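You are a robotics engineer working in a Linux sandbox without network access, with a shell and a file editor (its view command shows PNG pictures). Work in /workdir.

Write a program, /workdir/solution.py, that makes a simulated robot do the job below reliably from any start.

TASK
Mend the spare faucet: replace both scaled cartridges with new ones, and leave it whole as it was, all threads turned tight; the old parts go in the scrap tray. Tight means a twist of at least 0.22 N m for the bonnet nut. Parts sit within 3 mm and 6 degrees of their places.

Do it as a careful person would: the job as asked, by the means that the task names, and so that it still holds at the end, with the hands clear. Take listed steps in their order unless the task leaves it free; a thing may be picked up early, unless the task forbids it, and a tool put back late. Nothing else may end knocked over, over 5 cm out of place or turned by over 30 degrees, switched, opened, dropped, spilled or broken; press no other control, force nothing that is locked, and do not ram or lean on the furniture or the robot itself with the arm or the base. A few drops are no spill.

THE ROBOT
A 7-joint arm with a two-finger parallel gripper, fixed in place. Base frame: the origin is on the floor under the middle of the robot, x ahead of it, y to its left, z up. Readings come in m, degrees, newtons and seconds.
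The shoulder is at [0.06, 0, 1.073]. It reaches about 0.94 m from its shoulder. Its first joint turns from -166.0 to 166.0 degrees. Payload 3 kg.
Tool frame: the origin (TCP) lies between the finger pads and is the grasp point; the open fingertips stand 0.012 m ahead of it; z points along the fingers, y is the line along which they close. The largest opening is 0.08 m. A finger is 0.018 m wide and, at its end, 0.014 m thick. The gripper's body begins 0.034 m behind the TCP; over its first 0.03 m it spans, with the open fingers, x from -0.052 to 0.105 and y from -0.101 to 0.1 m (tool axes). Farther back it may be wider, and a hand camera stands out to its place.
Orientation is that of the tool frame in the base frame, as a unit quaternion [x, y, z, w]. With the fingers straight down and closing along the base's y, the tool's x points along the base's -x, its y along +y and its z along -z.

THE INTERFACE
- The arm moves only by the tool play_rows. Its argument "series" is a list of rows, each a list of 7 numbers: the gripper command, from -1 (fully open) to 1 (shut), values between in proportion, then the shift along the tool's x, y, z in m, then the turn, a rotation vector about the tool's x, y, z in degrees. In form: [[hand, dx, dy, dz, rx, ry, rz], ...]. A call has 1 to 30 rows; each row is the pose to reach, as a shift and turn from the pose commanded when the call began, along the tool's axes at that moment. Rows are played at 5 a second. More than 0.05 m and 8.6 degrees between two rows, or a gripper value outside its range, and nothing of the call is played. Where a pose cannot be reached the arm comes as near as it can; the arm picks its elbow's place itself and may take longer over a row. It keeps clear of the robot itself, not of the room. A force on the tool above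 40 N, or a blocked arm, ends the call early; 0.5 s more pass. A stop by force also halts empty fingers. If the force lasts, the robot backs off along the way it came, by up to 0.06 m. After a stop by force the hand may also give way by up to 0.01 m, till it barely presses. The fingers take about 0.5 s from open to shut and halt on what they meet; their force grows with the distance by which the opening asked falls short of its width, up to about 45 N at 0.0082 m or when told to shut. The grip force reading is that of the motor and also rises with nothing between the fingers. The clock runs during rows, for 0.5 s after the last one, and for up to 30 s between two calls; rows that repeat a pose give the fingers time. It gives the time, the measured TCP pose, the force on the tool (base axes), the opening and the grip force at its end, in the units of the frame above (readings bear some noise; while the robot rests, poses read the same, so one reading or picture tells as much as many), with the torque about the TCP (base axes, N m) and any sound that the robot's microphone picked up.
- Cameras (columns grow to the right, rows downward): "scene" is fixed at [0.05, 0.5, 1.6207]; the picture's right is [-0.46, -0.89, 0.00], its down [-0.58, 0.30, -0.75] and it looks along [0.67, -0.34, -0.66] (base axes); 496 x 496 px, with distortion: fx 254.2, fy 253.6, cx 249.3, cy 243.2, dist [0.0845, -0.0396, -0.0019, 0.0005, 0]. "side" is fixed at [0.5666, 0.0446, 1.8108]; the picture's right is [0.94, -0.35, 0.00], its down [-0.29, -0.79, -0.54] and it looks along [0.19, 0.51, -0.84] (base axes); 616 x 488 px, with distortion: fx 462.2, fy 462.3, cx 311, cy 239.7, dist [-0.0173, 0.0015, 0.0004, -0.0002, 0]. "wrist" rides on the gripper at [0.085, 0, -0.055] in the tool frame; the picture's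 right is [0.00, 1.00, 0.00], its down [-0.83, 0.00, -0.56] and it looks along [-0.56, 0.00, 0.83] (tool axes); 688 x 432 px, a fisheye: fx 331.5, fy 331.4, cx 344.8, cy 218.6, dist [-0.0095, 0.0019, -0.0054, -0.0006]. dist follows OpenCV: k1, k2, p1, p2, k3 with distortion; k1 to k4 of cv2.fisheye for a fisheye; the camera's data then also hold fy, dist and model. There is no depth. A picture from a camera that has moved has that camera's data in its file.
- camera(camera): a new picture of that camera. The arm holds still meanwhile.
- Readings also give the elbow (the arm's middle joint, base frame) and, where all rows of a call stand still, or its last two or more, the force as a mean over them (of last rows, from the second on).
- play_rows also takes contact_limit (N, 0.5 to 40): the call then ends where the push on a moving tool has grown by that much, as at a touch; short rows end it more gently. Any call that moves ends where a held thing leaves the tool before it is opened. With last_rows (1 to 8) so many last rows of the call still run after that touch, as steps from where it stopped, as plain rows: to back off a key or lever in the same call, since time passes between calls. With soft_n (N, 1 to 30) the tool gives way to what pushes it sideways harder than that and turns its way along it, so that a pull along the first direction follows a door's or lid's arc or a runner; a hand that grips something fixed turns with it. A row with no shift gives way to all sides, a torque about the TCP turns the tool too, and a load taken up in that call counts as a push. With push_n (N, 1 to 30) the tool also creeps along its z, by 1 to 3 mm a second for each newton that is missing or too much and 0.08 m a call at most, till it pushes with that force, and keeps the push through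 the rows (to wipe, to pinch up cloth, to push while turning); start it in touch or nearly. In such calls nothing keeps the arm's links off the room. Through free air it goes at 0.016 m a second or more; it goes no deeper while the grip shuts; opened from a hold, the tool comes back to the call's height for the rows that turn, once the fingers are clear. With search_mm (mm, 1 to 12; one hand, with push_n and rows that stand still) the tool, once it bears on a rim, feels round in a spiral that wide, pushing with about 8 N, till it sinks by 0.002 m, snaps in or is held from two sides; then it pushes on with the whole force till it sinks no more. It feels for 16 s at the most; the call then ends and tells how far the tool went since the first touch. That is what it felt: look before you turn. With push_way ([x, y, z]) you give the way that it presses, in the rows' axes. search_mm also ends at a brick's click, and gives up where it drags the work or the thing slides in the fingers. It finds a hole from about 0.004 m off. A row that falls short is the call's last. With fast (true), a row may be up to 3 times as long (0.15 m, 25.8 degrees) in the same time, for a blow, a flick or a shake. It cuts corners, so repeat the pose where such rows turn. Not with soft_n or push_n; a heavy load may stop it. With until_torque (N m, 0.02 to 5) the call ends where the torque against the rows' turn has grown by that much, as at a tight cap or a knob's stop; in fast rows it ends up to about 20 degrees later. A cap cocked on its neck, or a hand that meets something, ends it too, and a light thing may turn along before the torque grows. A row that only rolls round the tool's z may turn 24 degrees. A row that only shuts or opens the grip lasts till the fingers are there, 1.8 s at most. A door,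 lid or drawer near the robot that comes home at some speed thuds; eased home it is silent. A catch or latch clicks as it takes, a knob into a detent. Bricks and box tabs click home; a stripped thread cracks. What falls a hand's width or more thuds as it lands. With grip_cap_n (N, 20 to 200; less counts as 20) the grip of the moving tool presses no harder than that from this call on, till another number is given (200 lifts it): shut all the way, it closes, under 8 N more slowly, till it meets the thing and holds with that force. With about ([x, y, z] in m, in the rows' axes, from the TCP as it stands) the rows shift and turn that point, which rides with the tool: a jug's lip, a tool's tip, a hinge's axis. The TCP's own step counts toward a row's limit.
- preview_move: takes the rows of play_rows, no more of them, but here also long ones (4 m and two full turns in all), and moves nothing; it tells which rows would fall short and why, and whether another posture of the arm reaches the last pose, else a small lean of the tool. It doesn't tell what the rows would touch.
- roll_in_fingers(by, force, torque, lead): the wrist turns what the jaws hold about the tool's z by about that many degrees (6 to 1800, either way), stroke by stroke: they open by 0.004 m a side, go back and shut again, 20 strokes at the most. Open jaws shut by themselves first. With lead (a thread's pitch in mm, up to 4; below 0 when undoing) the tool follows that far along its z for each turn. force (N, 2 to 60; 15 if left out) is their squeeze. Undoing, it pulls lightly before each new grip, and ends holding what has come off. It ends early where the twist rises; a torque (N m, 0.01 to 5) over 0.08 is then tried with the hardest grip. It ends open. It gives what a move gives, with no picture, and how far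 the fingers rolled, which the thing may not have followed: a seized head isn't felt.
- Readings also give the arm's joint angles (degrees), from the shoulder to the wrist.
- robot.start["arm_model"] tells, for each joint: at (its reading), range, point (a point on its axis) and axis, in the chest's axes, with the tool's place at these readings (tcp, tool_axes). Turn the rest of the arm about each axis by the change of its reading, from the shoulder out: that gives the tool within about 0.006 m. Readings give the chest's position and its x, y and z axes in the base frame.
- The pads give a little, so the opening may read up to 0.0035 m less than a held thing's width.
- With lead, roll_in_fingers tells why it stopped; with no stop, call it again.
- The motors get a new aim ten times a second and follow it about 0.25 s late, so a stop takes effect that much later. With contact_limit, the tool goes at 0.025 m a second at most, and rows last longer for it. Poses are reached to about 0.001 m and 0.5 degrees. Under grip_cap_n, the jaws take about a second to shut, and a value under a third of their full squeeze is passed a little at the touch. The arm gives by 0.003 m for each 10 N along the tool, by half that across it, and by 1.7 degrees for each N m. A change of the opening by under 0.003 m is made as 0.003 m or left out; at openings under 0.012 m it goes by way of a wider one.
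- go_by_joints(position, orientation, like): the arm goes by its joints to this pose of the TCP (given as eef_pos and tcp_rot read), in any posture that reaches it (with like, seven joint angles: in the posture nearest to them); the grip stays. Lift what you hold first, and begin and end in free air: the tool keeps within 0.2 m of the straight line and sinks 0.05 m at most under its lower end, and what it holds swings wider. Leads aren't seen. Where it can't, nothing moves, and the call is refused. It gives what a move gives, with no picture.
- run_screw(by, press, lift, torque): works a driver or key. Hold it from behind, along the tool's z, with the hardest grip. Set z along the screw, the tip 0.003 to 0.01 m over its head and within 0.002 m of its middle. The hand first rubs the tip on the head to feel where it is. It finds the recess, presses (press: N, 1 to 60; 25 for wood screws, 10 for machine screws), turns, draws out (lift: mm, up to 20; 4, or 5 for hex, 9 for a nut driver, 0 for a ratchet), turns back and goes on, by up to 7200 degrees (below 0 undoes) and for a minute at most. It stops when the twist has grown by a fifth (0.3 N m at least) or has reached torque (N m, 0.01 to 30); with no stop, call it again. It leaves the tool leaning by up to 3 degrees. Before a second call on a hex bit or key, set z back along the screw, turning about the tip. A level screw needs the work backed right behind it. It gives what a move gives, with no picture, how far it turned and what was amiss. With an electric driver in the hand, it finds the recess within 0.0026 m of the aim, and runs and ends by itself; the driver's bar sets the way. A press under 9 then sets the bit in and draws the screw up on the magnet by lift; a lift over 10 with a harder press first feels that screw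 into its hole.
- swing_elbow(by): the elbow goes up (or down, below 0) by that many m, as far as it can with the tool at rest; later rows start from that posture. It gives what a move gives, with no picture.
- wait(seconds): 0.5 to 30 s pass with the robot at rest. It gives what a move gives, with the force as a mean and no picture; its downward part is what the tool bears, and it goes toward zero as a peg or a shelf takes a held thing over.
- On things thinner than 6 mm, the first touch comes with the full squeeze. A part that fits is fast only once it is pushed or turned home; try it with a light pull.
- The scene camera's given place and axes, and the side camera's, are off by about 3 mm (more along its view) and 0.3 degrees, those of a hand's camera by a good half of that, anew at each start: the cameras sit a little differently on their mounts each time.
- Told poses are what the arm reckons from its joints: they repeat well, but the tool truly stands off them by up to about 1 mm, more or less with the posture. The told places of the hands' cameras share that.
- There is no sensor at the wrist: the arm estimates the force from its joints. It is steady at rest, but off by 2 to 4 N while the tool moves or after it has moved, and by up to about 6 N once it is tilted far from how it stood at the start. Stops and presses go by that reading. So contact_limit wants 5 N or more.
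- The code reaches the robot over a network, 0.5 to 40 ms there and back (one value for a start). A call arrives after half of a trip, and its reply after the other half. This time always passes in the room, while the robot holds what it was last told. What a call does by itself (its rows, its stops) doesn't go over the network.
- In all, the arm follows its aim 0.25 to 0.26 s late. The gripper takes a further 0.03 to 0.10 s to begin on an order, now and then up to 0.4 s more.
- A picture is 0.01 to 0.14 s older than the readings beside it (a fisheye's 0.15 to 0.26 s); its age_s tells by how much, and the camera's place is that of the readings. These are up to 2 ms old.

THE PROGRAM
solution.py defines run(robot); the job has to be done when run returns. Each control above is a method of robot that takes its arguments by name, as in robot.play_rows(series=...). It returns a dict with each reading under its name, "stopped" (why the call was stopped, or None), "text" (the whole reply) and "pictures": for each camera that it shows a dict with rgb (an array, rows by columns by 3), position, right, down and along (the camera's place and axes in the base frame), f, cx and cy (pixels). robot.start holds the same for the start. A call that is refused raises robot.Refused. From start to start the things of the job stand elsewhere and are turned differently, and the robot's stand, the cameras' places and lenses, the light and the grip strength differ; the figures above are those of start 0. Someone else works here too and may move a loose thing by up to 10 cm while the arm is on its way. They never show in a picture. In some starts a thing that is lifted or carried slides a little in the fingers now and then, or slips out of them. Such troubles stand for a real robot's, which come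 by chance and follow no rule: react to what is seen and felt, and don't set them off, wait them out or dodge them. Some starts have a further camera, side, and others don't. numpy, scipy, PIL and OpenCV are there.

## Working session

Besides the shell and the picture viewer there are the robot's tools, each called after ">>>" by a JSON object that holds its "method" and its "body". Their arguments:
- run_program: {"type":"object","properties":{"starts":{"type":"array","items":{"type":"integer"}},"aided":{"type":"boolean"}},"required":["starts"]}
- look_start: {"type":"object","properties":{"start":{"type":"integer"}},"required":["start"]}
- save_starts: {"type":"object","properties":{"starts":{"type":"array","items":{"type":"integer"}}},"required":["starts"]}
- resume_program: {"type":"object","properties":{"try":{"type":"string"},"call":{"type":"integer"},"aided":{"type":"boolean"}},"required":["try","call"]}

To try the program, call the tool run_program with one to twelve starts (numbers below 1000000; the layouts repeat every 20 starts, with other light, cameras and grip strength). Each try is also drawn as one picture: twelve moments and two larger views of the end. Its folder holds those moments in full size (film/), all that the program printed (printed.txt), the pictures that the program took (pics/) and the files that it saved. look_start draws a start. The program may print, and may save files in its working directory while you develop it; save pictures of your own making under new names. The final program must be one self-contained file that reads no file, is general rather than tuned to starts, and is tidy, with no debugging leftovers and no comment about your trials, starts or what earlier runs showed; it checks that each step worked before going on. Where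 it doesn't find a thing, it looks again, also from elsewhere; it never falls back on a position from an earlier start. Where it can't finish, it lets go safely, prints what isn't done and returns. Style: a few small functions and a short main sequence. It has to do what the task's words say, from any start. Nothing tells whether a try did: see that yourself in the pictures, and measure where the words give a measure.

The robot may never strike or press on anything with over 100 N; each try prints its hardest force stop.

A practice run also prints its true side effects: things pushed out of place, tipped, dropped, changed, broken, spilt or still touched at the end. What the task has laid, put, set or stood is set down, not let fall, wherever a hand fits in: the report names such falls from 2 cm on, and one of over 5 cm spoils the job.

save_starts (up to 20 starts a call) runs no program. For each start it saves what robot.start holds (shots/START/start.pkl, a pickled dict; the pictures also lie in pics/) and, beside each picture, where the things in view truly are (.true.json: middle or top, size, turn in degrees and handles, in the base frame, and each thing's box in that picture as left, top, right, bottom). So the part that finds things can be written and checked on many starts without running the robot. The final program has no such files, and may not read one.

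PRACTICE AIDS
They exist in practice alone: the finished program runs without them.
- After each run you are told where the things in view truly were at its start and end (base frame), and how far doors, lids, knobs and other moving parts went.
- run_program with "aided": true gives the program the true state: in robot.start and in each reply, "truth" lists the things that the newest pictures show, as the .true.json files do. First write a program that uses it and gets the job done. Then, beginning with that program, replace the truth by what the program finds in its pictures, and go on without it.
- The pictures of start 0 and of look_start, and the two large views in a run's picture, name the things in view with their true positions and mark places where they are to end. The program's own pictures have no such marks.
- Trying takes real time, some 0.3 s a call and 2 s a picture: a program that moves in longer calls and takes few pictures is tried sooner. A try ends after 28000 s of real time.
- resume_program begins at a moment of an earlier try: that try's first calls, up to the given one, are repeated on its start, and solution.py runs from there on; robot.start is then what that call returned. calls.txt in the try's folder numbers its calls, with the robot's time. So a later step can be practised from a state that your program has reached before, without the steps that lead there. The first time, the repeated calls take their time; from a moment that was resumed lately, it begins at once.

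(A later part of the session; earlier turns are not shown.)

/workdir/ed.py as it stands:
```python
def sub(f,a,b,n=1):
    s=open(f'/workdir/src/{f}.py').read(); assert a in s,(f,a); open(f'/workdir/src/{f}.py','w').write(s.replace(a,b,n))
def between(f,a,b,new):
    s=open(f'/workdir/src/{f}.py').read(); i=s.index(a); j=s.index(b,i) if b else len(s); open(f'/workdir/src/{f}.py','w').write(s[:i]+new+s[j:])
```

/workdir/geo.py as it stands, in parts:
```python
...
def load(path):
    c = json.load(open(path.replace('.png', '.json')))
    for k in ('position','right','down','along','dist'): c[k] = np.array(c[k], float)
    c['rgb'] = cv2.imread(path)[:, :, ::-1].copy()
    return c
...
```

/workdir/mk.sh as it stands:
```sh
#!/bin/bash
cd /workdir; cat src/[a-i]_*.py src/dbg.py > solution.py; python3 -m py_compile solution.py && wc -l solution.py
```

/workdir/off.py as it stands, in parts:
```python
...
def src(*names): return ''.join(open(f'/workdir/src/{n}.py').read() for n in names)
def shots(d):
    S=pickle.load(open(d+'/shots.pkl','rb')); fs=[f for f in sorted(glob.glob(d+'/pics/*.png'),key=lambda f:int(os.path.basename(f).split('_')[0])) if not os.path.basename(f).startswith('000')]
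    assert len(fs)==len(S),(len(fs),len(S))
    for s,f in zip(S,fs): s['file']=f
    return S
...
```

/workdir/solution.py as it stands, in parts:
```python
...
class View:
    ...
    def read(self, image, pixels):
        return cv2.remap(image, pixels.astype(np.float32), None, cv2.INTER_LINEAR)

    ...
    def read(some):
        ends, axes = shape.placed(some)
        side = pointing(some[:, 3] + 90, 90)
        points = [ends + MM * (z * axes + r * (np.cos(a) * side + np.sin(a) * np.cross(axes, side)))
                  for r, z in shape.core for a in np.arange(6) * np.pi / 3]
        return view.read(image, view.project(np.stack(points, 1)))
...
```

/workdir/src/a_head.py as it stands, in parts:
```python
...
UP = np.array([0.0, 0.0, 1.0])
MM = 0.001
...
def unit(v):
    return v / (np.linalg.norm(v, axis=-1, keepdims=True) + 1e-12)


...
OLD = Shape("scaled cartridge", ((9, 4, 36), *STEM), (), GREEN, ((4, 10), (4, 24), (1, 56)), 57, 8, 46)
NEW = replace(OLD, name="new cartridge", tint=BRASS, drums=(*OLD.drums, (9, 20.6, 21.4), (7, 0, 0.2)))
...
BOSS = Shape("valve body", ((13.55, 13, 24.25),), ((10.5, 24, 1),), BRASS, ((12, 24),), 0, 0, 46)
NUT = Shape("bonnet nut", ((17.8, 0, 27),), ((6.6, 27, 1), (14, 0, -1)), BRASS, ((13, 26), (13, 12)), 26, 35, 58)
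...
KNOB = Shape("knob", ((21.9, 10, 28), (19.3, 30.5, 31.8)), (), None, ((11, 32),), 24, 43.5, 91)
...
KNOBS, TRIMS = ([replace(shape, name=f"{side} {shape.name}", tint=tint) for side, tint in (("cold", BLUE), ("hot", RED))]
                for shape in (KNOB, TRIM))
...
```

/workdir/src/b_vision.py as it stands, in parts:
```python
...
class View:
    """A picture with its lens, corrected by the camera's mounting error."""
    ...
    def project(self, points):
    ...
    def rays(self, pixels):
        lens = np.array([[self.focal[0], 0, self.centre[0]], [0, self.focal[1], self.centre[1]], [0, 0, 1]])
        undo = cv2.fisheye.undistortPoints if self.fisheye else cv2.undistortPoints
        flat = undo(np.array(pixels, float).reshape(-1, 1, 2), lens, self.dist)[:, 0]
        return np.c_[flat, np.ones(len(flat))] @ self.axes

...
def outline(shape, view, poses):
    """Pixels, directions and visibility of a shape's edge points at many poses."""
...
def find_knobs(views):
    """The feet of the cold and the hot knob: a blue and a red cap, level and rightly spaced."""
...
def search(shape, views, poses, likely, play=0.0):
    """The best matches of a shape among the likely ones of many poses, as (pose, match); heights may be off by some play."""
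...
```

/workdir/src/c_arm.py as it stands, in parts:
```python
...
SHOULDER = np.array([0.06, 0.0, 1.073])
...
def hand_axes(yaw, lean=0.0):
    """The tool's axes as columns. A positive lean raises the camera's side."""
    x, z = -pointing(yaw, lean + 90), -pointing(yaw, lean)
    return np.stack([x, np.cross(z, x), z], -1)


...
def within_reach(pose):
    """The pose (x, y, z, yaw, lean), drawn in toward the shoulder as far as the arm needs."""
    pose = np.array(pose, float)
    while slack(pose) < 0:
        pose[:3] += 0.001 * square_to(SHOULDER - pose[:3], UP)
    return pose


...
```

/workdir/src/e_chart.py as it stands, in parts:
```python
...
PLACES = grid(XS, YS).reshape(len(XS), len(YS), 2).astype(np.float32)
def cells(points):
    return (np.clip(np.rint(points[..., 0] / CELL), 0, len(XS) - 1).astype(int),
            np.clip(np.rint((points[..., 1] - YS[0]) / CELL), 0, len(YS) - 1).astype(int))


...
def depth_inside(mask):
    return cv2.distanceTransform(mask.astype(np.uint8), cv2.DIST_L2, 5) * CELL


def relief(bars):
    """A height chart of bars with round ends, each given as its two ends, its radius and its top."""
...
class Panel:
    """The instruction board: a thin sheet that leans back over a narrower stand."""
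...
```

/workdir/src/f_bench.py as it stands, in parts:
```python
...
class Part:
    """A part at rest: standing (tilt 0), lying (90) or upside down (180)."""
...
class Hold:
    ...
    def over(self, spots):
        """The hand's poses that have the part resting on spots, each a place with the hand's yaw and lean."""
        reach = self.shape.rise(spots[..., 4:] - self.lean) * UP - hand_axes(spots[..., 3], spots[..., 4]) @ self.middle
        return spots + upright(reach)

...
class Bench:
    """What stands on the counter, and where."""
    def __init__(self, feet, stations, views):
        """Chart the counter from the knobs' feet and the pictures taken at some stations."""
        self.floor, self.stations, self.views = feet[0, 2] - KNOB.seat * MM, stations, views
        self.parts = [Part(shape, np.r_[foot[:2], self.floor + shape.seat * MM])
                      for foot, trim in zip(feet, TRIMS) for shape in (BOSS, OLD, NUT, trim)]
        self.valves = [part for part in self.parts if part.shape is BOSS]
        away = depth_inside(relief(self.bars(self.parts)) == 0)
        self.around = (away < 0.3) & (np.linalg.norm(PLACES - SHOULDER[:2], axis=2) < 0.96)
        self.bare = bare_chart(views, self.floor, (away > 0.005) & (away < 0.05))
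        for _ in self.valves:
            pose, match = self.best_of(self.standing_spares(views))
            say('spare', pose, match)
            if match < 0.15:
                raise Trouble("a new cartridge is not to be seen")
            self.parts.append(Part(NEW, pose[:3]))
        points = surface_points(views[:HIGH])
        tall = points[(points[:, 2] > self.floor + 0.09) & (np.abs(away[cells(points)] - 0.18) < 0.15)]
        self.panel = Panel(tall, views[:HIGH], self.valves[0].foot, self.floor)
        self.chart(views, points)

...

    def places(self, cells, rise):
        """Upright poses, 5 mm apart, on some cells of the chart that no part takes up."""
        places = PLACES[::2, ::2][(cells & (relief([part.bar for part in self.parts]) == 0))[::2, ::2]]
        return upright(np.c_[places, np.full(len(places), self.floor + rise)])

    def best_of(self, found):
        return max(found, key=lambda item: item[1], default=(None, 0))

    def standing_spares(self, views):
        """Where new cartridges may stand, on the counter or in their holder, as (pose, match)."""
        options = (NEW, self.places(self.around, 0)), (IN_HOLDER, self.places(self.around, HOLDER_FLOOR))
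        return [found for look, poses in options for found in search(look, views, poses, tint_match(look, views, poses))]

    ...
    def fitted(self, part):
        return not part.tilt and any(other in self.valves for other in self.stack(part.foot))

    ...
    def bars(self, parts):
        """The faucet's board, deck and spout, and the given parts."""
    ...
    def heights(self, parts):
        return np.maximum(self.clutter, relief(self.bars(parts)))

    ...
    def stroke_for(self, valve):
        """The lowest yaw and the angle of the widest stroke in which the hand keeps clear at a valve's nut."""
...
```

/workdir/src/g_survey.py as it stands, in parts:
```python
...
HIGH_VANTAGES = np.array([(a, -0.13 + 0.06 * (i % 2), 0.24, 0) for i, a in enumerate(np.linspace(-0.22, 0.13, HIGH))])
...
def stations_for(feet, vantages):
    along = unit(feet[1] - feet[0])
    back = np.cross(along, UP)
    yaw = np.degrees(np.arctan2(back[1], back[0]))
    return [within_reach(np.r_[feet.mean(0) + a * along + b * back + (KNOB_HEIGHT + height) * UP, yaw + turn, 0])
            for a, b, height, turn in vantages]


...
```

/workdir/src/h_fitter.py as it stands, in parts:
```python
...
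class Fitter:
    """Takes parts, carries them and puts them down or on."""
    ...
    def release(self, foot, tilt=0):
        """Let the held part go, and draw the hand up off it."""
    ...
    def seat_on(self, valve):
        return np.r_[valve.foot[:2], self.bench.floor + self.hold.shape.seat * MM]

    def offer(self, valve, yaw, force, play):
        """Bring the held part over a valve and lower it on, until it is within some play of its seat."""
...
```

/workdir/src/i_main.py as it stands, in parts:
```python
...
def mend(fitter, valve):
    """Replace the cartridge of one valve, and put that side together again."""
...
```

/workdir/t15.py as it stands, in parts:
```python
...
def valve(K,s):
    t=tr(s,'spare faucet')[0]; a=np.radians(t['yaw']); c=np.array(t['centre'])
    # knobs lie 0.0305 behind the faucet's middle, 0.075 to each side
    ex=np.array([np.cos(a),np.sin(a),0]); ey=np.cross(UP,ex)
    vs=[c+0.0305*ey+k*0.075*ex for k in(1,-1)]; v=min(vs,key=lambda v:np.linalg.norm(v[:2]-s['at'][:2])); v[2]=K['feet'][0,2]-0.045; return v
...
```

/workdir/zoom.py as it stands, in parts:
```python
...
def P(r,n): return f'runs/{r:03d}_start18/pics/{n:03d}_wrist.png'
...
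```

```bash
cd /workdir; cat off.py; echo ------; cat t15.py; echo ------; cat t21.py; echo -----; cat t28.py; echo -----; cat mock.py; echo ----; cat lg.py; cat zoom.py; ls runs | tr '\n' ' '; ls v | head -30 | tr '\n' ' '
```

```text
import glob,pickle,json,time,sys,os
from geo import load
def src(*names): return ''.join(open(f'/workdir/src/{n}.py').read() for n in names)
def shots(d):
    S=pickle.load(open(d+'/shots.pkl','rb')); fs=[f for f in sorted(glob.glob(d+'/pics/*.png'),key=lambda f:int(os.path.basename(f).split('_')[0])) if not os.path.basename(f).startswith('000')]
    assert len(fs)==len(S),(len(fs),len(S))
    for s,f in zip(S,fs): s['file']=f
    return S
def tr(s,name): return [t for t in s['truth'] if name in t['name'] and 'centre' in t]
------
from off import *
exec(src('a_head','b_vision','c_arm'))
from zoom import sheet
def data(pat,runs=('026','029')):
    for d in sorted(os.listdir('runs')):
        if d[:3] in runs and os.path.exists(f'runs/{d}/keep.pkl'):
            K=pickle.load(open(f'runs/{d}/keep.pkl','rb'))
            if K is None: continue
            for s in shots('runs/'+d):
                if s['camera']=='wrist' and re.search(pat,s['tag']): yield d,K,s,View(load(s['file']),K['mount'])
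import re
def zoom(v,c,shape=None,foot=None,half=0.03,size=350,axis=UP,txt=''):
    a=unit(c-v.eye); r=unit(np.cross(a,UP)); dn=np.cross(a,r); u=np.linspace(-half,half,size); P=c+u[None,:,None]*r+u[:,None,None]*dn
    im=cv2.remap(v.rgb[:,:,::-1],v.project(P).astype(np.float32),None,cv2.INTER_CUBIC); im=(255*(im.clip(0,255)/255.)**0.7).astype(np.uint8).copy()
    if shape is not None:
        px,_,seen=outline(shape,v,foot[None],axis[None]); R=v.rays(px[0][seen[0]]); Q=v.eye+R*(((c-v.eye)@a)/(R@a))[:,None]-c
        for x,y in zip(Q@r,Q@dn): cv2.circle(im,(int((x+half)/2/half*size),int((y+half)/2/half*size)),1,(0,255,0),-1)
    cv2.putText(im,txt,(3,14),0,.5,(0,255,255),1)
    return im
def valve(K,s):
    t=tr(s,'spare faucet')[0]; a=np.radians(t['yaw']); c=np.array(t['centre'])
    # knobs lie 0.0305 behind the faucet's middle, 0.075 to each side
    ex=np.array([np.cos(a),np.sin(a),0]); ey=np.cross(UP,ex)
    vs=[c+0.0305*ey+k*0.075*ex for k in(1,-1)]; v=min(vs,key=lambda v:np.linalg.norm(v[:2]-s['at'][:2])); v[2]=K['feet'][0,2]-0.045; return v
if __name__=='__main__':
    ims=[];last=None
    for d,K,s,v in data('offer new'):
        if d==last: continue
        last=d; f=valve(K,s); ims.append(zoom(v,f+0.028*UP,BOSS,f,half=0.035,size=450,txt=d+' '+str(s['call'])))
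    sheet(ims[:6],3)
------
from off import *
exec(src('a_head','b_vision','c_arm','d_stereo','e_chart','f_bench','g_survey','h_fitter'))
np.set_printoptions(suppress=True,linewidth=200,precision=3)
def say(*a): pass
def bench(f):
    K=pickle.load(open(f,'rb')); b=Bench(K['feet']); b.clutter=K['clutter'].astype(np.float32); b.bare=K['bare']; b.tray=K['tray']; b.parts+=[Part(NEW,f) for f in K['new']]
    b.panel=Panel.__new__(Panel); b.panel.__dict__=K['panel']; return b
def draw(b,name,pts=None):
    h=b.heights(b.parts)-b.floor
    im=cv2.applyColorMap(np.uint8(np.clip(h/0.15,0,1)*255),cv2.COLORMAP_TURBO); im[(h<=0)]=(40,40,40); im[b.bare&(h<=0)]=(110,110,110)
    if b.tray is not None: im[b.tray&(h<0.03)]=(0,140,255)
    p=b.panel
    for u in np.linspace(0,p.LENGTH,30):
        for a in (0,0.2):
            i,j=cells(p.corner+u*p.up+a*p.across); im[i,j]=255
    if pts is not None:
        i,j=cells(pts); im[i,j]=(255,0,255)
    c=np.mean([v.foot for v in b.valves],0); i,j=cells(c)
    im=im[max(i-120,0):i+110,max(j-150,0):j+150][::-1,::-1]
    return cv2.resize(im,None,fx=2.5,fy=2.5,interpolation=cv2.INTER_NEAREST)
if __name__=='__main__':
  ims=[]
  for f in ('runs/034_start200/keep.pkl','v/bench0.pkl','runs/034_start211/keep.pkl','v/bench11.pkl'):
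    b=bench(f); print(f,[p.foot for p in b.parts[8:]])
    far=max(b.parts[8:],key=lambda p:np.linalg.norm(p.foot[:2]))
    at=far.foot+0.057*UP
    poses=grid(*at[:,None],bearing(at)+span(300,5),LEANS)
    ok=reachable(poses); print('reachable',ok.sum())
    for name,among in (('valves',b.valves),('all but spares',b.parts[:8]),('all',b.apart_from(far.foot))):
        room=b.access(poses,NEW.opening,among); print(name,np.bincount(room), poses[room==room.max()][:6,3:].tolist())
    P=poses[ok]; pts=hand_points(P,NEW.opening); h=b.heights(b.valves); i,j=cells(pts)
    over=(pts[...,2]-h[i,j]); aside=b.panel.distance(pts)
    k=np.argsort(-np.minimum(over.min(1),aside.min(1)))[:8]
    for q in k: print(P[q,3:], 'over %.3f pt %d'%(over[q].min(),over[q].argmin()),pts[q,over[q].argmin()],'aside %.3f pt %d'%(aside[q].min(),aside[q].argmin()))
    print(len(HAND),pts.shape)
    ims.append(draw(b,f,pts[k[0]][pts[k[0],:,2]<b.floor+0.1]))
  cv2.imwrite('v/a.png',np.vstack([np.hstack(ims[:2]),np.hstack(ims[2:])]))
-----
from off import *
from multiprocessing import Pool
exec(src('a_head','b_vision','c_arm','d_stereo','e_chart'))
np.set_printoptions(suppress=True,linewidth=200,precision=3)
def job(d):
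    cv2.setNumThreads(1)
    K=pickle.load(open(f'runs/{d}/keep.pkl','rb')); S=shots('runs/'+d); V=[View(load(s['file']),K['mount']) for s in S[:12]]; fl=K['feet'][0,2]-0.091
    T={tuple(t['centre']) for s in S[:12] for t in tr(s,'brass')}
    P=PLACES[::2,::2].reshape(-1,2); P=P[(np.linalg.norm(P-K['feet'].mean(0)[:2],axis=1)<0.42)&(np.linalg.norm(P-SHOULDER[:2],axis=1)<.96)]
    P=P[np.linalg.norm(P[:,None]-K['feet'][:,:2],axis=2).min(1)>.04]
    out=[];t=time.time()
    for n in (8,12):
        F=[]
        for sh,r in ((NEW,0),(IN_HOLDER,.006)):
            poses=upright(np.c_[P,np.full(len(P),fl+r)]); F+=search(sh,V[:n],poses,tint_match(sh,V[:n],poses))
        F.sort(key=lambda f:-f[1]); o=[]
        for p,m in F[:5]:
            e=min((p[:3]-np.array(c)+.034*UP for c in T),key=np.linalg.norm)*1000
            o.append('%.2f %s'%(m,'ok%.1f'%np.hypot(*e[:2]) if np.abs(e).max()<3 else 'alt' if np.abs(e).max()<15 else 'FALSE'))
        out.append(' '.join(o))
    return d,' || '.join(out),'%.0fs'%(time.time()-t)
D=[d for d in sorted(os.listdir('runs')) if d[:3] in ('026','027','028','034')]
with Pool(2) as p:
    for r in p.imap(job,D): print(*r,flush=True)
-----
# offline dry run of the plan on the 20 saved benches, with a kinematic robot
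from off import *
from multiprocessing import Pool
exec(src('a_head','b_vision','c_arm','d_stereo','e_chart','f_bench','g_survey','h_fitter','i_main'))
np.set_printoptions(suppress=True,linewidth=200,precision=3)
class SPY: tag=''
LOG=[]
def say(*a):
    if a[0]=='grip' and sys._getframe(2).f_code.co_name in('needed','spares_to_take'): return
    if a[0] in('grip','spot','hazard','stroke','plan'): LOG.append(' '.join(str(np.round(x,3)) if isinstance(x,(np.ndarray,float,np.floating)) else str(x) for x in a))
terr=lambda *a:''; true=lambda n:[]
def bench(s):
    K=pickle.load(open(f'v/bench{s}.pkl','rb')); b=Bench(K['feet']); b.clutter=K['clutter'].astype(np.float32); b.bare=K['bare']; b.tray=K['tray']; b.parts+=[Part(NEW,f) for f in K['new']]
    b.panel=Panel.__new__(Panel); b.panel.__dict__=K['panel']; return b
class MArm(Arm):
    def __init__(s,pose): s.opening=s.width=0.08; s.set(pose); s.reply=dict(wrist_force=[0,0,0],moment=[0,0,.7]); s.want=0.008
    def set(s,p): s.pose=np.array(p,float); s.at=s.pose[:3]; s.yaw,s.lean=s.pose[3:]; s.axes=hand_axes(s.yaw,s.lean)
    def go(s,*path,**k): s.set(within_reach(path[-1])); return False
    def grip(s,o): s.opening=o; s.width=o or s.want
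    def look(s): return None
    def press(s,*a): pass
    def roll(s,*a,**k): pass
class MFit(Fitter):
    def locate(s,p,v): return 0
    def check_hold(s): pass
    def grasp(s,part,yaw=None): s.arm.want=part.shape.width*MM; Fitter.grasp(s,part,yaw)
    def work_loose(s,c): s.grasp(c,s.bench.stroke_for(c.foot)[0])
    def lower(s,foot,yaw,force): s.arm.set(s.over(foot,yaw)); return 0
    def unscrew(s,nut): y,a=s.bench.stroke_for(nut.foot); say('stroke',y,a); s.grasp(nut,y); s.arm.set(s.arm.pose+[0,0,0,a,0])
    def screw_on(s,valve): y,a=s.bench.stroke_for(valve.foot); say('stroke',y,a); s.offer(valve,y+a,6,1); s.release(s.seat_on(valve))
feel_top=lambda arm,top,f=0: top[2]
def job(s):
    global tray_chart
    cv2.setNumThreads(1); LOG.clear(); b=bench(s); tray_chart=lambda *a:b.tray; t=time.time()
    f=MFit(MArm(np.r_[b.valves[0].foot[:2],1.02,170,0]),b)
    try:
        for v in b.valves[::-1]: mend(f,v)
    except Trouble as e: LOG.append(f'TROUBLE {e}')
    open(f'v/mock{s}.txt','w').write('\n'.join(LOG))
    import re
    return s,'%.0fs'%(time.time()-t),' | '.join(re.sub(r'\s+',' ',l).replace(' cartridge','').replace('grip ','') for l in LOG if re.search(r'grip new|TROUBLE|hazard|spot new|\] [01]$',l))
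if __name__=='__main__':
    with Pool(2) as P:
        for r in P.imap(job,[int(a) for a in sys.argv[1:]] or range(20)): print(*r,flush=True)
----
import sys,re
# lg.py dir [from to] : condensed log; with range prints all lines
d=sys.argv[1]; L=open(f'runs/{d}/log.txt').read().split('\n')
def num(l):
    m=re.match(r'\s*#?(\d+) ',l); return int(m.group(1)) if m else -1
def short(l):
    l=re.sub(r'stops so far[^|]*','',l); l=re.sub(r"\{'contact_limit': (\d+)\}",r'L\1',l); l=re.sub(r' q4=\S+ q7=\S+','',l); l=l.replace(', ',',').replace('stopped in row','stop').replace('knob and sleeve','trim').replace(' cartridge','').replace('tilt ','t')
    l=re.sub(r'(-?\d+\.\d\d)\d+(?=[,\]]| )',lambda m:m.group(0) if abs(float(m.group(0)))<1.3 and 'hang' not in l and 'nominal' not in l else m.group(1)[:-1],l)
    return l.strip()[:190]
if len(sys.argv)>3:
    for l in L:
        if int(sys.argv[2])<=num(l)<=int(sys.argv[3]): print(short(l))
else:
    pat=sys.argv[2] if len(sys.argv)>2 else r'TROUBLE|SLID|left the|Error'
    for l in L:
        if re.search(pat,l): print(short(l))
import sys,numpy as np,cv2
from geo import *
def crop(f,c,half=0.045,size=480,gain=None):
    """virtual pinhole view centred on point c, world up = picture up"""
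    cam=load(f); c=np.array(c,float); a=c-cam['position']; d=np.linalg.norm(a); a/=d
    r=np.cross(a,[0,0,1.]); r/=np.linalg.norm(r); dn=np.cross(a,r)
    u=np.linspace(-half,half,size); P=c+u[None,:,None]*r+u[:,None,None]*dn
    uv=project(cam,P).astype(np.float32)
    im=cv2.remap(cam['rgb'][:,:,::-1],uv[...,0],uv[...,1],cv2.INTER_CUBIC)
    im=(255*(im/255.)**0.7).astype(np.uint8)
    cv2.putText(im,f[5:8]+' '+f.split('/')[-1][:3],(3,14),0,0.5,(0,255,255),1)
    return im
def sheet(ims,n,out='v/a.png'):
    ims=list(ims)
    while len(ims)%n: ims.append(np.zeros_like(ims[0]))
    cv2.imwrite(out,np.vstack([np.hstack(ims[i:i+n]) for i in range(0,len(ims),n)]))
def P(r,n): return f'runs/{r:03d}_start18/pics/{n:03d}_wrist.png'
if __name__=='__main__':
    V=(0.503,0.267)
    L=[(4,12,(*V,.96)),(3,15,(.506,.417,.96)),(17,511,(.598,.24,.88)),(16,479,(.593,.12,.885)),(16,498,(*V,.94)),(5,73,(*V,.94)),(13,347,(.407,.222,.875)),(10,256,(*V,.94)),(11,285,(*V,.92)),(12,299,(.44,.527,.895)),(11,273,(*V,.99)),(13,341,(*V,.94))]
    sheet([crop(P(r,n),c,size=450) for r,n,c in L],4)
002_start0 003_start18 004_start18 005_start18 006_start18 007_start18 008_start18 009_start18 010_start18 011_start18 012_start18 013_start18 014_start18 015_start18 016_start18 017_start18 018_start18 020_start11 021_start13 021_start2 021_start7 021_start8 022_start11 022_start13 022_start7 022_start8 023_start18 024_start18 025_start18 026_start1 026_start11 026_start18 027_start0 027_start2 027_start3 027_start4 027_start5 027_start6 027_start7 027_start8 027_start9 028_start10 028_start12 028_start13 028_start14 028_start15 028_start16 028_start17 028_start19 029_start0 029_start1 029_start11 029_start12 029_start13 029_start2 030_start1 031_start100 031_start101 031_start102 031_start112 032_start112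 033_start100 034_start200 034_start201 034_start203 034_start204 034_start205 034_start206 034_start207 034_start208 034_start209 034_start210 034_start211 034_start212 035_start204 a.png b.png bench0.pkl bench1.pkl bench10.pkl bench11.pkl bench12.pkl bench13.pkl bench14.pkl bench15.pkl bench16.pkl bench17.pkl bench18.pkl bench19.pkl bench2.pkl bench3.pkl bench4.pkl bench5.pkl bench6.pkl bench7.pkl bench8.pkl bench9.pkl cal.pkl chart.pkl cloud.pkl mock0.txt mock1.txt mock10.txt mock11.txt mock12.txt 
```

```bash
cd /workdir; python3 - <<'EOF'
from ed import *
sub('src/f_bench.py','''        for _ in self.valves:
            pose, match = self.best_of(self.standing_spares(views))
            say('spare', pose, match)
''','''        found = self.standing_spares(views)
        for _ in self.valves:
            pose, match = self.best_of(found)
            say('spare', pose, match)
''')
sub('src/f_bench.py','''    def places(self, cells, rise):
        """Upright poses, 5 mm apart, on some cells of the chart that no part takes up."""
        places = PLACES[::2, ::2][(cells & (relief''','''    def places(self, area, rise):
        """Upright poses, 5 mm apart, on the cells of an area that no part takes up."""
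        places = PLACES[::2, ::2][(area & (relief''')
sub('src/f_bench.py','''    def best_of(self, found):
        return max(found, key=lambda item: item[1], default=(None, 0))
''','''    def best_of(self, found):
        """The best of some finds, leaving out those where another part already is."""
        def vacant(pose):
            return all(np.linalg.norm((part.foot - pose[:3])[:2]) > 0.014 or self.fitted(part) for part in self.parts)
        return max([item for item in found if vacant(item[0])], key=lambda item: item[1], default=(None, 0))
''')
EOF
cat > kit.py <<'EOF'
from off import *
import re
exec(src('a_head','b_vision','c_arm','d_stereo','e_chart','f_bench','g_survey','h_fitter','i_main'))
from zoom import sheet
np.set_printoptions(suppress=True,linewidth=200,precision=3)
class SPY: tag=''
LOG=[]; LOUD=[False]
def say(*a):
    l=' '.join(str(np.round(x,3)) if isinstance(x,(np.ndarray,float,np.floating)) else str(x) for x in a); LOG.append(l)
    if LOUD[0]: print('   ',l)
terr=lambda *a:''; true=lambda n:[]
def bench(f):
    K=pickle.load(open(f,'rb')); b=Bench.__new__(Bench); feet=K['feet']; b.floor=feet[0,2]-KNOB.seat*MM
    b.parts=[Part(shape, np.r_[foot[:2], b.floor + shape.seat * MM]) for foot, trim in zip(feet, TRIMS) for shape in (BOSS, OLD, NUT, trim)]
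    b.valves=[p for p in b.parts if p.shape is BOSS]
    away = depth_inside(relief(b.bars(b.parts)) == 0)
    b.around = (away < 0.3) & (np.linalg.norm(PLACES - SHOULDER[:2], axis=2) < 0.96)
    b.clutter=K['clutter'].astype(np.float32); b.bare=K['bare']; b.tray=K['tray']; b.parts+=[Part(NEW,f) for f in K['new']]
    b.panel=Panel.__new__(Panel); b.panel.__dict__=K['panel']; b.K=K; return b
def views_of(d,pat=None):
    K=pickle.load(open(f'runs/{d}/keep.pkl','rb'))
    return [(s,View(load(s['file']),K['mount'])) for s in shots('runs/'+d) if s['camera']=='wrist' and (pat is None or re.search(pat,s['tag']))]
def draw(b,pts=None):
    h=b.heights(b.parts)-b.floor
    im=cv2.applyColorMap(np.uint8(np.clip(h/0.15,0,1)*255),cv2.COLORMAP_TURBO); im[(h<=0)]=(40,40,40); im[b.bare&(h<=0)]=(110,110,110)
    if b.tray is not None: im[b.tray&(h<0.03)]=(0,140,255)
    p=b.panel
    for u in np.linspace(0,p.LENGTH,30):
        for a in (0,0.2):
            i,j=cells(p.corner+u*p.up+a*p.across); im[i,j]=255
    if pts is not None:
        i,j=cells(pts); im[i,j]=(255,0,255)
    c=np.mean([v.foot for v in b.valves],0); i,j=cells(c)
    im=np.pad(im,((150,150),(150,150),(0,0)))[i+30:i+260,j:j+300][::-1,::-1]
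    return cv2.resize(im,None,fx=2.5,fy=2.5,interpolation=cv2.INTER_NEAREST)
def zoom(v,c,shape=None,pose=None,half=0.03,size=350,txt=''):
    a=unit(c-v.eye); r=unit(np.cross(a,UP)); dn=np.cross(a,r); u=np.linspace(-half,half,size); P=c+u[None,:,None]*r+u[:,None,None]*dn
    im=cv2.remap(v.rgb[:,:,::-1],v.project(P).astype(np.float32),None,cv2.INTER_CUBIC); im=(255*(im.clip(0,255)/255.)**0.7).astype(np.uint8).copy()
    if shape is not None:
        px,_,seen=outline(shape,v,np.array(pose,float)[None]); R=v.rays(px[0][seen[0]]); Q=v.eye+R*(((c-v.eye)@a)/(R@a))[:,None]-c
        for x,y in zip(Q@r,Q@dn): cv2.circle(im,(int((x+half)/2/half*size),int((y+half)/2/half*size)),1,(0,255,0),-1)
    cv2.putText(im,txt,(3,14),0,.5,(0,255,255),1)
    return im
EOF
cat > mock.py <<'EOF'
# offline dry run of the plan on saved benches, with a kinematic robot
import kit
from kit import *
from multiprocessing import Pool
class MArm(Arm):
    def __init__(s,pose): s.opening=s.width=0.08; s.set(pose); s.reply=dict(wrist_force=[0,0,0],moment=[0,0,.7]); s.want=0.008
    def set(s,p): s.pose=np.array(p,float); s.at=s.pose[:3]; s.yaw,s.lean=s.pose[3:]; s.axes=hand_axes(s.yaw,s.lean)
    def go(s,*path,**k): s.set(within_reach(path[-1])); return False
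    def grip(s,o): s.opening=o; s.width=o or s.want
    def look(s): return None
    def press(s,*a): pass
    def roll(s,*a,**k): pass
class MFit(Fitter):
    def locate(s,p,v): return True
    def check_hold(s): pass
    def grasp(s,part,yaw=None): s.arm.want=part.shape.width*MM; Fitter.grasp(s,part,yaw)
    def work_loose(s,c): s.grasp(c,s.bench.stroke_for(c.foot)[0])
    def lower(s,spot,force): s.arm.set(s.hold.over(spot)); return 0
    def unscrew(s,nut): y,a=s.bench.stroke_for(nut.foot); say('stroke',y,a); s.grasp(nut,y); s.arm.set(s.arm.pose+[0,0,0,a,0])
    def screw_on(s,valve): y,a=s.bench.stroke_for(valve.foot); say('stroke',y,a); s.offer(valve,y+a,6,1); s.release(s.seat_on(valve))
    def recover(s,*a): raise RuntimeError(LOG[-1])
kit.feel_top=lambda arm,top,f=0: top[2]
def job(s):
    cv2.setNumThreads(1); LOG.clear(); b=bench(s if '/' in s else f'v/bench{s}.pkl'); kit.tray_chart=lambda *a:b.tray; t=time.time()
    f=MFit(MArm(np.r_[b.valves[0].foot[:2],1.02,170,0]),b)
    try:
        for v in b.valves[::-1]: mend(f,v)
    except (Trouble,RuntimeError) as e: LOG.append(f'FAIL {e}')
    open(f'v/mock{s.split("/")[-2] if "/" in s else s}.txt','w').write('\n'.join(LOG))
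    return s,'%.0fs'%(time.time()-t),' | '.join(re.sub(r'\s+',' ',l).replace(' cartridge','').replace('grip ','') for l in LOG if re.search(r'grip new|FAIL|hazard|spot new|\] [01]$',l))
if __name__=='__main__':
    with Pool(2) as P:
        for r in P.imap(job,sys.argv[1:] or [str(i) for i in range(20)]): print(*r,flush=True)
EOF
time python3 mock.py 2>&1 | cut -c1-420 | tail -40
```

```text
Still running in the background as job /tmp/bash_jobs.1000/02dba80ae8f0 (pid 8274).Traceback (most recent call last):
  File "<stdin>", line 2, in <module>
  File "/workdir/ed.py", line 2, in sub
    s=open(f'/workdir/src/{f}.py').read(); assert a in s,(f,a); open(f'/workdir/src/{f}.py','w').write(s.replace(a,b,n))
      ~~~~^^^^^^^^^^^^^^^^^^^^^^^^
FileNotFoundError: [Errno 2] No such file or directory: '/workdir/src/src/f_bench.py.py'
```

```bash
cd /workdir; python3 - <<'EOF'
from ed import *
sub('f_bench','''        for _ in self.valves:
            pose, match = self.best_of(self.standing_spares(views))
            say('spare', pose, match)
''','''        found = self.standing_spares(views)
        for _ in self.valves:
            pose, match = self.best_of(found)
            say('spare', pose, match)
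''')
sub('f_bench','''    def places(self, cells, rise):
        """Upright poses, 5 mm apart, on some cells of the chart that no part takes up."""
        places = PLACES[::2, ::2][(cells & (relief''','''    def places(self, area, rise):
        """Upright poses, 5 mm apart, on the cells of an area that no part takes up."""
        places = PLACES[::2, ::2][(area & (relief''')
sub('f_bench','''    def best_of(self, found):
        return max(found, key=lambda item: item[1], default=(None, 0))
''','''    def best_of(self, found):
        """The best of some finds, leaving out those where another part already is."""
        def vacant(pose):
            return all(np.linalg.norm((part.foot - pose[:3])[:2]) > 0.014 or self.fitted(part) for part in self.parts)
        return max([item for item in found if vacant(item[0])], key=lambda item: item[1], default=(None, 0))
''')
EOF
ls -la --time-style=full-iso v/mock*.txt | awk '{print $7,$9}' | sort | tail -20; top -bn1 | head -12
```

```text
07:37:23.438780030 v/mock17.txt
07:38:02.760823109 v/mock18.txt
07:38:20.990459314 v/mock19.txt
09:31:17.409373181 v/mock1.txt
09:31:33.093835954 v/mock0.txt
09:32:24.770558259 v/mock2.txt
09:32:42.151801156 v/mock3.txt
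09:33:40.587858235 v/mock4.txt
09:33:50.478636532 v/mock5.txt
09:34:40.639329491 v/mock6.txt
09:34:59.340854273 v/mock7.txt
09:35:42.779665892 v/mock8.txt
09:36:01.996376987 v/mock9.txt
09:36:45.299790289 v/mock10.txt
09:37:09.062198955 v/mock11.txt
09:37:46.106776886 v/mock12.txt
09:38:13.283673530 v/mock13.txt
09:38:41.491479074 v/mock14.txt
09:39:07.228064321 v/mock15.txt
09:39:36.433660975 v/mock16.txt
top - 09:40:01 up 11:36,  0 users,  load average: 2.16, 1.85, 1.03
Tasks: 87 total, 3 running, 84 sleep, 0 d-sleep, 0 stopped, 0 zombie
%Cpu(s): 95.3 us,  4.7 sy,  0.0 ni,  0.0 id,  0.0 wa,  0.0 hi,  0.0 si,  0.0 st 
MiB Mem :   3984.7 total,   3221.4 free,    726.0 used,    265.1 buff/cache     
MiB Swap:      0.0 total,      0.0 free,      0.0 used.   3258.7 avail Mem 

  PID USER      PR  NI    VIRT    RES    SHR S  %CPU  %MEM     TIME+ COMMAND
 8284 agent     20   0  732036 333948  19760 R  97.3   8.2   9:26.28 python3.13
 8285 agent     20   0  541780 143732  19792 R  92.4   3.5   9:25.17 python3.13
 6456 root      20   0       0      0      0 I   9.7   0.0   1:48.53 kdamond.0
    1 root      10 -10   66436  14044  10116 S   0.0   0.3   3:21.04 process_a+
    2 root      20   0       0      0      0 S   0.0   0.0   0:00.02 kthreadd
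```

```bash
cat /tmp/bash_jobs.1000/02dba80ae8f0/stdout | cut -c1-330
```

```text
0 79s new [ 0.648 0.632 0.923 47.066 -20. ] 4 | new [ 0.701 0.651 0.923 45.443 0. ] 0 | new [ 0.648 0.632 0.923 47.066 -20. ] 4 | spot new [ 0.502 0.325 0.859 77.066 -20. ] room 4 tilt 0 | new [ 0.701 0.651 0.923 195.443 55. ] 2 | hazard 0.064 | spot new [ 0.51 0.543 0.859 180.443 55. ] room 4 tilt 0 | hazard 0.098 | new [ 0.51 
1 63s new [ 0.461 0.533 0.917 53.044 0. ] 4 | new [ 0.587 0.596 0.917 123.516 -25. ] 3 | new [ 0.461 0.533 0.917 53.044 0. ] 4 | new [ 0.579 0.432 0.963 53.044 0. ] 4 | new [ 0.587 0.596 0.917 123.516 -25. ] 3 | new [ 0.556 0.284 0.963 123.516 -25. ] 4 | new [ 0.556 0.284 0.963 123.516 -25. ] 4 | new [ 0.556 0.284 0.963 123.516 
2 67s hazard 0.109 | hazard 0.133 | new [ 0.351 0.663 0.917 66.303 0. ] 4 | new [ 0.58 0.725 0.917 64.35 -30. ] 4 | new [ 0.351 0.663 0.917 66.303 0. ] 4 | new [ 0.494 0.569 0.963 66.303 0. ] 4 | hazard 0.135 | hazard 0.116 | new [ 0.58 0.725 0.917 59.35 -30. ] 3 | new [ 0.481 0.42 0.963 79.35 -30. ] 4 | new [ 0.481 0.42 0.963 7
3 69s new [ 0.624 0.601 0.917 46.819 -10. ] 4 | new [ 0.408 0.665 0.917 62.377 0. ] 4 | new [ 0.624 0.601 0.917 46.819 -10. ] 4 | new [ 0.511 0.567 0.963 46.819 -10. ] 4 | new [ 0.511 0.567 0.963 46.819 -10. ] 4 | new [ 0.511 0.567 0.963 46.819 0. ] 4 | new [ 0.408 0.665 0.917 77.377 0. ] 4 | new [ 0.504 0.418 0.963 77.377 0. ] 
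4 76s new [ 0.591 0.5 0.917 48.278 0. ] 4 | new [ 0.596 0.582 0.917 47.356 0. ] 4 | new [ 0.591 0.5 0.917 48.278 0. ] 4 | new [ 0.472 0.531 0.963 48.278 0. ] 4 | new [ 0.596 0.582 0.917 52.356 0. ] 4 | new [ 0.484 0.381 0.963 52.356 0. ] 4
5 68s new [ 0.455 0.56 0.917 54.802 0. ] 4 | new [ 0.445 0.624 0.917 48.326 0. ] 3 | new [ 0.455 0.56 0.917 54.802 0. ] 4 | new [ 0.522 0.474 0.963 54.802 0. ] 4 | new [ 0.445 0.624 0.917 48.326 0. ] 3 | new [ 0.515 0.324 0.963 48.326 0. ] 4
6 60s new [ 0.607 0.659 0.923 90.306 -25. ] 4 | new [ 0.667 0.36 0.917 15.671 0. ] 4 | new [ 0.607 0.659 0.923 90.306 -25. ] 4 | new [ 0.55 0.549 0.962 135.306 -25. ] 4 | new [ 0.55 0.549 0.962 135.306 -25. ] 4 | new [ 0.55 0.549 0.962 135.306 0. ] 4 | new [ 0.667 0.36 0.917 30.671 0. ] 4 | new [ 0.576 0.401 0.962 30.671 0. ] 4
7 69s new [ 0.502 0.469 0.917 46.698 0. ] 4 | new [ 0.705 0.179 0.917 15.51 0. ] 4 | new [ 0.502 0.469 0.917 46.698 0. ] 4 | new [ 0.593 0.376 0.962 46.698 0. ] 4 | new [ 0.705 0.179 0.917 15.51 0. ] 4 | new [ 0.578 0.227 0.962 15.51 0. ] 4
8 62s new [ 0.469 0.694 0.917 59.488 -5. ] 4 | new [ 0.421 0.735 0.917 48.842 -10. ] 4 | new [ 0.469 0.694 0.917 59.488 -5. ] 4 | new [ 0.548 0.569 0.963 59.488 -5. ] 4 | new [ 0.548 0.569 0.963 59.488 -5. ] 4 | new [ 0.548 0.569 0.963 59.488 0. ] 4 | new [ 0.421 0.735 0.917 63.842 -10. ] 4 | new [ 0.504 0.425 0.963 63.842 -10. 
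9 63s new [ 0.546 0.557 0.923 93.894 0. ] 4 | new [0.441 0.585 0.917 1.925 0. ] 3 | new [ 0.546 0.557 0.923 93.894 0. ] 4 | new [ 0.543 0.443 0.963 93.894 0. ] 4 | hazard 0.013 | new [0.441 0.585 0.917 1.925 0. ] 3 | new [0.553 0.294 0.963 1.925 0. ] 4
10 62s new [ 0.683 0.527 0.917 70.228 -10. ] 4 | new [ 0.705 0.362 0.917 29.303 0. ] 4 | new [ 0.683 0.527 0.917 70.228 -10. ] 4 | new [ 0.597 0.538 0.962 70.228 -10. ] 4 | new [ 0.597 0.538 0.962 70.228 -10. ] 4 | new [ 0.597 0.538 0.962 70.228 0. ] 4 | new [ 0.705 0.362 0.917 29.303 0. ] 4 | new [ 0.589 0.389 0.962 29.303 0. ]
11 67s hazard 0.034 | new [ 0.694 0.66 0.923 201.151 50. ] 3 | new [ 0.53 0.648 0.917 54.046 -5. ] 4 | new [ 0.694 0.66 0.923 201.151 50. ] 3 | spot new [ 0.51 0.543 0.86 171.151 50. ] room 4 tilt 0 | new [ 0.51 0.543 0.917 66.151 0. ] 3 | new [ 0.628 0.517 0.963 96.151 0. ] 4 | hazard 0.041 | new [ 0.53 0.648 0.917 54.046 -5. ]
12 61s new [ 0.498 0.692 0.923 102.668 -15. ] 3 | new [ 0.57 0.381 0.917 16.762 0. ] 4 | new [ 0.498 0.692 0.923 102.668 -15. ] 3 | new [ 0.455 0.582 0.963 122.668 -15. ] 4 | new [ 0.455 0.582 0.963 122.668 -15. ] 4 | new [ 0.455 0.582 0.963 122.668 0. ] 4 | new [ 0.57 0.381 0.917 36.762 0. ] 4 | new [ 0.472 0.433 0.963 36.762 0
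13 64s new [ 0.572 0.649 0.917 51.73 -10. ] 4 | new [ 0.631 0.695 0.923 50.594 0. ] 0 | new [ 0.572 0.649 0.917 51.73 -10. ] 4 | spot new [ 0.51 0.535 0.86 -23.27 -10. ] room 4 tilt 0 | new [ 0.631 0.695 0.923 -94.406 60. ] 4 | spot new [ 0.502 0.663 0.86 -49.406 60. ] room 2 tilt 0 | new [ 0.502 0.663 0.917 -9.406 0. ] 4 | new 
14 55s hazard 0.012 | new [ 0.494 0.672 0.917 42.144 -10. ] 3 | new [ 0.679 0.653 0.917 211.531 35. ] 4 | new [ 0.679 0.653 0.917 211.531 35. ] 4 | spot new [ 0.45 0.632 0.86 181.531 35. ] room 4 tilt 0 | new [ 0.45 0.632 0.917 181.531 0. ] 3 | new [ 0.571 0.538 0.963 211.531 0. ] 4 | new [ 0.494 0.672 0.917 42.144 -10. ] 3 | ne
15 54s new [ 0.517 0.544 0.917 49.967 0. ] 4 | new [ 0.466 0.582 0.917 55.101 -20. ] 4 | new [ 0.517 0.544 0.917 49.967 0. ] 4 | new [ 0.592 0.419 0.963 49.967 0. ] 4 | new [ 0.466 0.582 0.917 55.101 -20. ] 4 | new [ 0.591 0.269 0.963 55.101 -20. ] 4 | new [ 0.591 0.269 0.963 55.101 -20. ] 4 | new [ 0.591 0.269 0.963 55.101 0. ]
16 55s hazard 0.034 | hazard 0.05 | new [ 0.596 0.647 0.923 70.36 -15. ] 4 | new [ 0.468 0.678 0.917 58.962 -25. ] 3 | new [ 0.596 0.647 0.923 70.36 -15. ] 4 | new [ 0.613 0.529 0.963 105.36 -15. ] 4 | new [ 0.613 0.529 0.963 105.36 -15. ] 4 | new [ 0.613 0.529 0.963 105.36 0. ] 4 | hazard 0.05 | hazard 0.04 | new [ 0.468 0.678 
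17 67s new [ 0.526 0.644 0.923 79.11 -15. ] 3 | new [ 0.654 0.338 0.917 19.641 0. ] 4 | new [ 0.526 0.644 0.923 79.11 -15. ] 3 | new [ 0.555 0.534 0.963 114.11 -15. ] 4 | new [ 0.555 0.534 0.963 114.11 -15. ] 4 | new [ 0.555 0.534 0.963 114.11 0. ] 4 | new [ 0.654 0.338 0.917 29.641 0. ] 4 | new [ 0.55 0.384 0.963 29.641 0. ] 4
18 75s new [ 0.623 0.443 0.917 38.198 0. ] 4 | new [ 0.44 0.527 0.917 54.206 0. ] 4 | new [ 0.623 0.443 0.917 38.198 0. ] 4 | new [ 0.506 0.416 0.963 38.198 0. ] 4 | hazard 0.013 | new [ 0.44 0.527 0.917 69.206 0. ] 4 | new [ 0.503 0.267 0.963 69.206 0. ] 4
19 57s new [ 0.535 0.643 0.917 53.546 -5. ] 4 | new [ 0.59 0.61 0.917 49.014 -5. ] 4 | new [ 0.535 0.643 0.917 53.546 -5. ] 4 | new [ 0.486 0.563 0.963 53.546 -5. ] 4 | new [ 0.486 0.563 0.963 53.546 -5. ] 4 | new [ 0.486 0.563 0.963 53.546 0. ] 4 | new [ 0.59 0.61 0.917 59.014 -5. ] 4 | new [ 0.485 0.413 0.963 59.014 -5. ] 4 | 
```

```bash
cd /workdir; grep -H FAIL v/mock*.txt | cut -c1-200; cat > t30.py <<'EOF'
from kit import *
LOUD[0]=True
d=sys.argv[1]; SV=views_of(d); V=[v for s,v in SV[:12]]; K=pickle.load(open(f'runs/{d}/keep.pkl','rb'))
t=time.time(); print(find_knobs(V[3:6]), time.time()-t)
b=Bench(K['feet'],stations_for(K['feet'],HIGH_VANTAGES),V); print(time.time()-t, K['new'])
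EOF
python3 t30.py 034_start200; python3 t30.py 034_start212
```

```text
(array([[0.64 , 0.385, 0.949],
       [0.629, 0.534, 0.949]]), np.float64(3.103827043013139)) 2.917811870574951
    spare [0.646 0.632 0.866 0.    0.   ] 0.302
    spare [0.698 0.65  0.866 0.    0.   ] 0.299
30.47603940963745 [array([0.646, 0.631, 0.869]), array([0.699, 0.65 , 0.858])]
(array([[0.471, 0.432, 0.95 ],
       [0.455, 0.581, 0.95 ]]), np.float64(3.049797196821733)) 3.5564229488372803
    spare [0.569 0.379 0.859 0.    0.   ] 0.546
    spare [0.498 0.69  0.865 0.    0.   ] 0.357
30.38714861869812 [array([0.569, 0.379, 0.859]), array([0.498, 0.691, 0.864])]
```

```bash
cd /workdir; ./mk.sh; python3 -c "import ast;ast.parse(open('solution.py').read())"
```

```text
1501 solution.py
```

>>> {"method": "run_program", "body": {"starts": [205,208], "aided": true}}

```text
start 205: the program ran to its end; ended at 1028 s after 490 calls; force stops 0; side effects: none; picture: runs/036_start205/film.png
truly, at the start (base frame, m): spare faucet middle [0.489, 0.4, 0.919], turned -93.0 degrees; brass cartridge middle [0.455, 0.56, 0.894], turned -65.0 degrees; trim sleeve middle [0.522, 0.474, 0.928], turned -93.0 degrees; brass cartridge middle [0.445, 0.624, 0.894], turned 36.0 degrees; trim sleeve middle [0.515, 0.324, 0.928], turned -93.0 degrees; hot knob middle [0.522, 0.474, 0.968], turned -93.0 degrees; cold knob middle [0.515, 0.324, 0.968], turned -93.0 degrees; scrap tray top [0.477, 0.185, 0.864], turned -102.0 degrees
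truly, at the end (base frame, m): spare faucet middle [0.489, 0.4, 0.919], turned -93.0 degrees; brass cartridge middle [0.523, 0.473, 0.94], turned -70.0 degrees; trim sleeve middle [0.523, 0.475, 0.928], turned -91.0 degrees; brass cartridge middle [0.515, 0.325, 0.94], turned 37.0 degrees; trim sleeve middle [0.412, 0.311, 0.882], turned -77.0 degrees; hot knob middle [0.522, 0.474, 0.968], turned -92.0 degrees; bonnet nut middle [0.627, 0.38, 0.878], turned 40.0 degrees; cold knob middle [0.412, 0.31, 0.921], turned -77.0 degrees; scaled cartridge middle [0.473, 0.183, 0.898], turned -75.0 degrees; scaled cartridge middle [0.517, 0.154, 0.898], turned -170.0 degrees; scrap tray top [0.477, 0.185, 0.864], turned -102.0 degrees; scrap tray middle [0.477, 0.185, 0.872], turned -102.0 degrees; glass blending bowl middle [0.712, 0.322, 0.885], turned -90.0 degrees; cartridge holder middle [0.555, 0.595, 0.871], turned -90.0 degrees; vitamin tablet middle [0.676, 0.524, 0.867], turned -90.0 degrees; vitamin tablet middle [0.676, 0.552, 0.867], turned -90.0 degrees
truly, parts that move: tablet press lever turns from 0 (shut) to 95 (open) degrees: 95 at the start, 95 to 95 on the way, 95 at the end; saturday morning lid turns from 0 (shut) to 110 (open) degrees: -0 at the start, -0 to -0 on the way, -0 at the end; friday morning lid turns from 0 (shut) to 110 (open) degrees: -0 at the start, -0 to -0 on the way, -0 at the end; thursday morning lid turns from 0 (shut) to 110 (open) degrees: -0 at the start, -0 to -0 on the way, -0 at the end; top right bench drawer slides from 0 (shut) to 359 (open) mm: 0 at the start, 0 to 0 on the way, 0 at the end
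Trouble with the bonnet nut: the part slipped out of the fingers.
Trouble with the bonnet nut: the hand has no room at the bonnet nut.
Trouble with the bonnet nut: the hand has no room at the bonnet nut.
Trouble with the bonnet nut: the hand has no room at the bonnet nut.
Trouble with the bonnet nut: the hand has no room at the bonnet nut.
Trouble with the bonnet nut: the hand has no room at the bonnet nut.
Not mended: the cold side, because the bonnet nut could not be dealt with.
cpu 777

start 208: the program ran to its end; ended at 1116 s after 666 calls; force stops 1, the hardest at 40 N; side effects: none; picture: runs/036_start208/film.png
truly, at the start (base frame, m): spare faucet middle [0.498, 0.506, 0.919], turned -107.0 degrees; brass cartridge middle [0.469, 0.694, 0.894], turned 10.0 degrees; trim sleeve middle [0.549, 0.569, 0.928], turned -107.0 degrees; brass cartridge middle [0.421, 0.735, 0.894], turned -73.0 degrees; trim sleeve middle [0.504, 0.426, 0.928], turned -107.0 degrees; hot knob middle [0.549, 0.569, 0.968], turned -107.0 degrees; cold knob middle [0.504, 0.426, 0.968], turned -107.0 degrees; scrap tray top [0.529, 0.273, 0.864], turned -93.0 degrees; scrap tray middle [0.529, 0.273, 0.872], turned -93.0 degrees
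truly, at the end (base frame, m): spare faucet middle [0.499, 0.506, 0.919], turned -107.0 degrees; brass cartridge middle [0.55, 0.569, 0.94], turned 7.0 degrees; trim sleeve middle [0.551, 0.569, 0.928], turned -108.0 degrees; brass cartridge middle [0.505, 0.426, 0.94], turned -76.0 degrees; trim sleeve middle [0.504, 0.425, 0.928], turned -112.0 degrees; hot knob middle [0.549, 0.569, 0.968], turned -108.0 degrees; cold knob middle [0.504, 0.426, 0.968], turned -110.0 degrees; scaled cartridge middle [0.533, 0.274, 0.898], turned -47.0 degrees; scaled cartridge middle [0.495, 0.258, 0.898], turned -130.0 degrees; scrap tray top [0.529, 0.273, 0.864], turned -93.0 degrees; scrap tray middle [0.529, 0.273, 0.872], turned -93.0 degrees; glass blending bowl middle [0.712, 0.422, 0.885], turned -90.0 degrees; salt crock middle [0.718, 0.285, 0.898], turned -90.0 degrees; vitamin tablet middle [0.676, 0.624, 0.867], turned -90.0 degrees; tablet press middle [0.75, 0.53, 0.886], turned -90.0 degrees; cartridge holder middle [0.555, 0.695, 0.871], turned -90.0 degrees
truly, parts that move: tablet press lever turns from 0 (shut) to 95 (open) degrees: 95 at the start, 95 to 95 on the way, 95 at the end; saturday morning lid turns from 0 (shut) to 110 (open) degrees: -0 at the start, -0 to -0 on the way, -0 at the end; top right bench drawer slides from 0 (shut) to 359 (open) mm: 0 at the start, 0 to 0 on the way, 0 at the end; friday morning lid turns from 0 (shut) to 110 (open) degrees: -0 at the start, -0 to -0 on the way, -0 at the end; thursday morning lid turns from 0 (shut) to 110 (open) degrees: -0 at the start, -0 to -0 on the way, -0 at the end; wednesday morning lid turns from 0 (shut) to 110 (open) degrees: -0 at the start, -0 to -0 on the way, -0 at the end
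Both cartridges are replaced.
cpu 123
```

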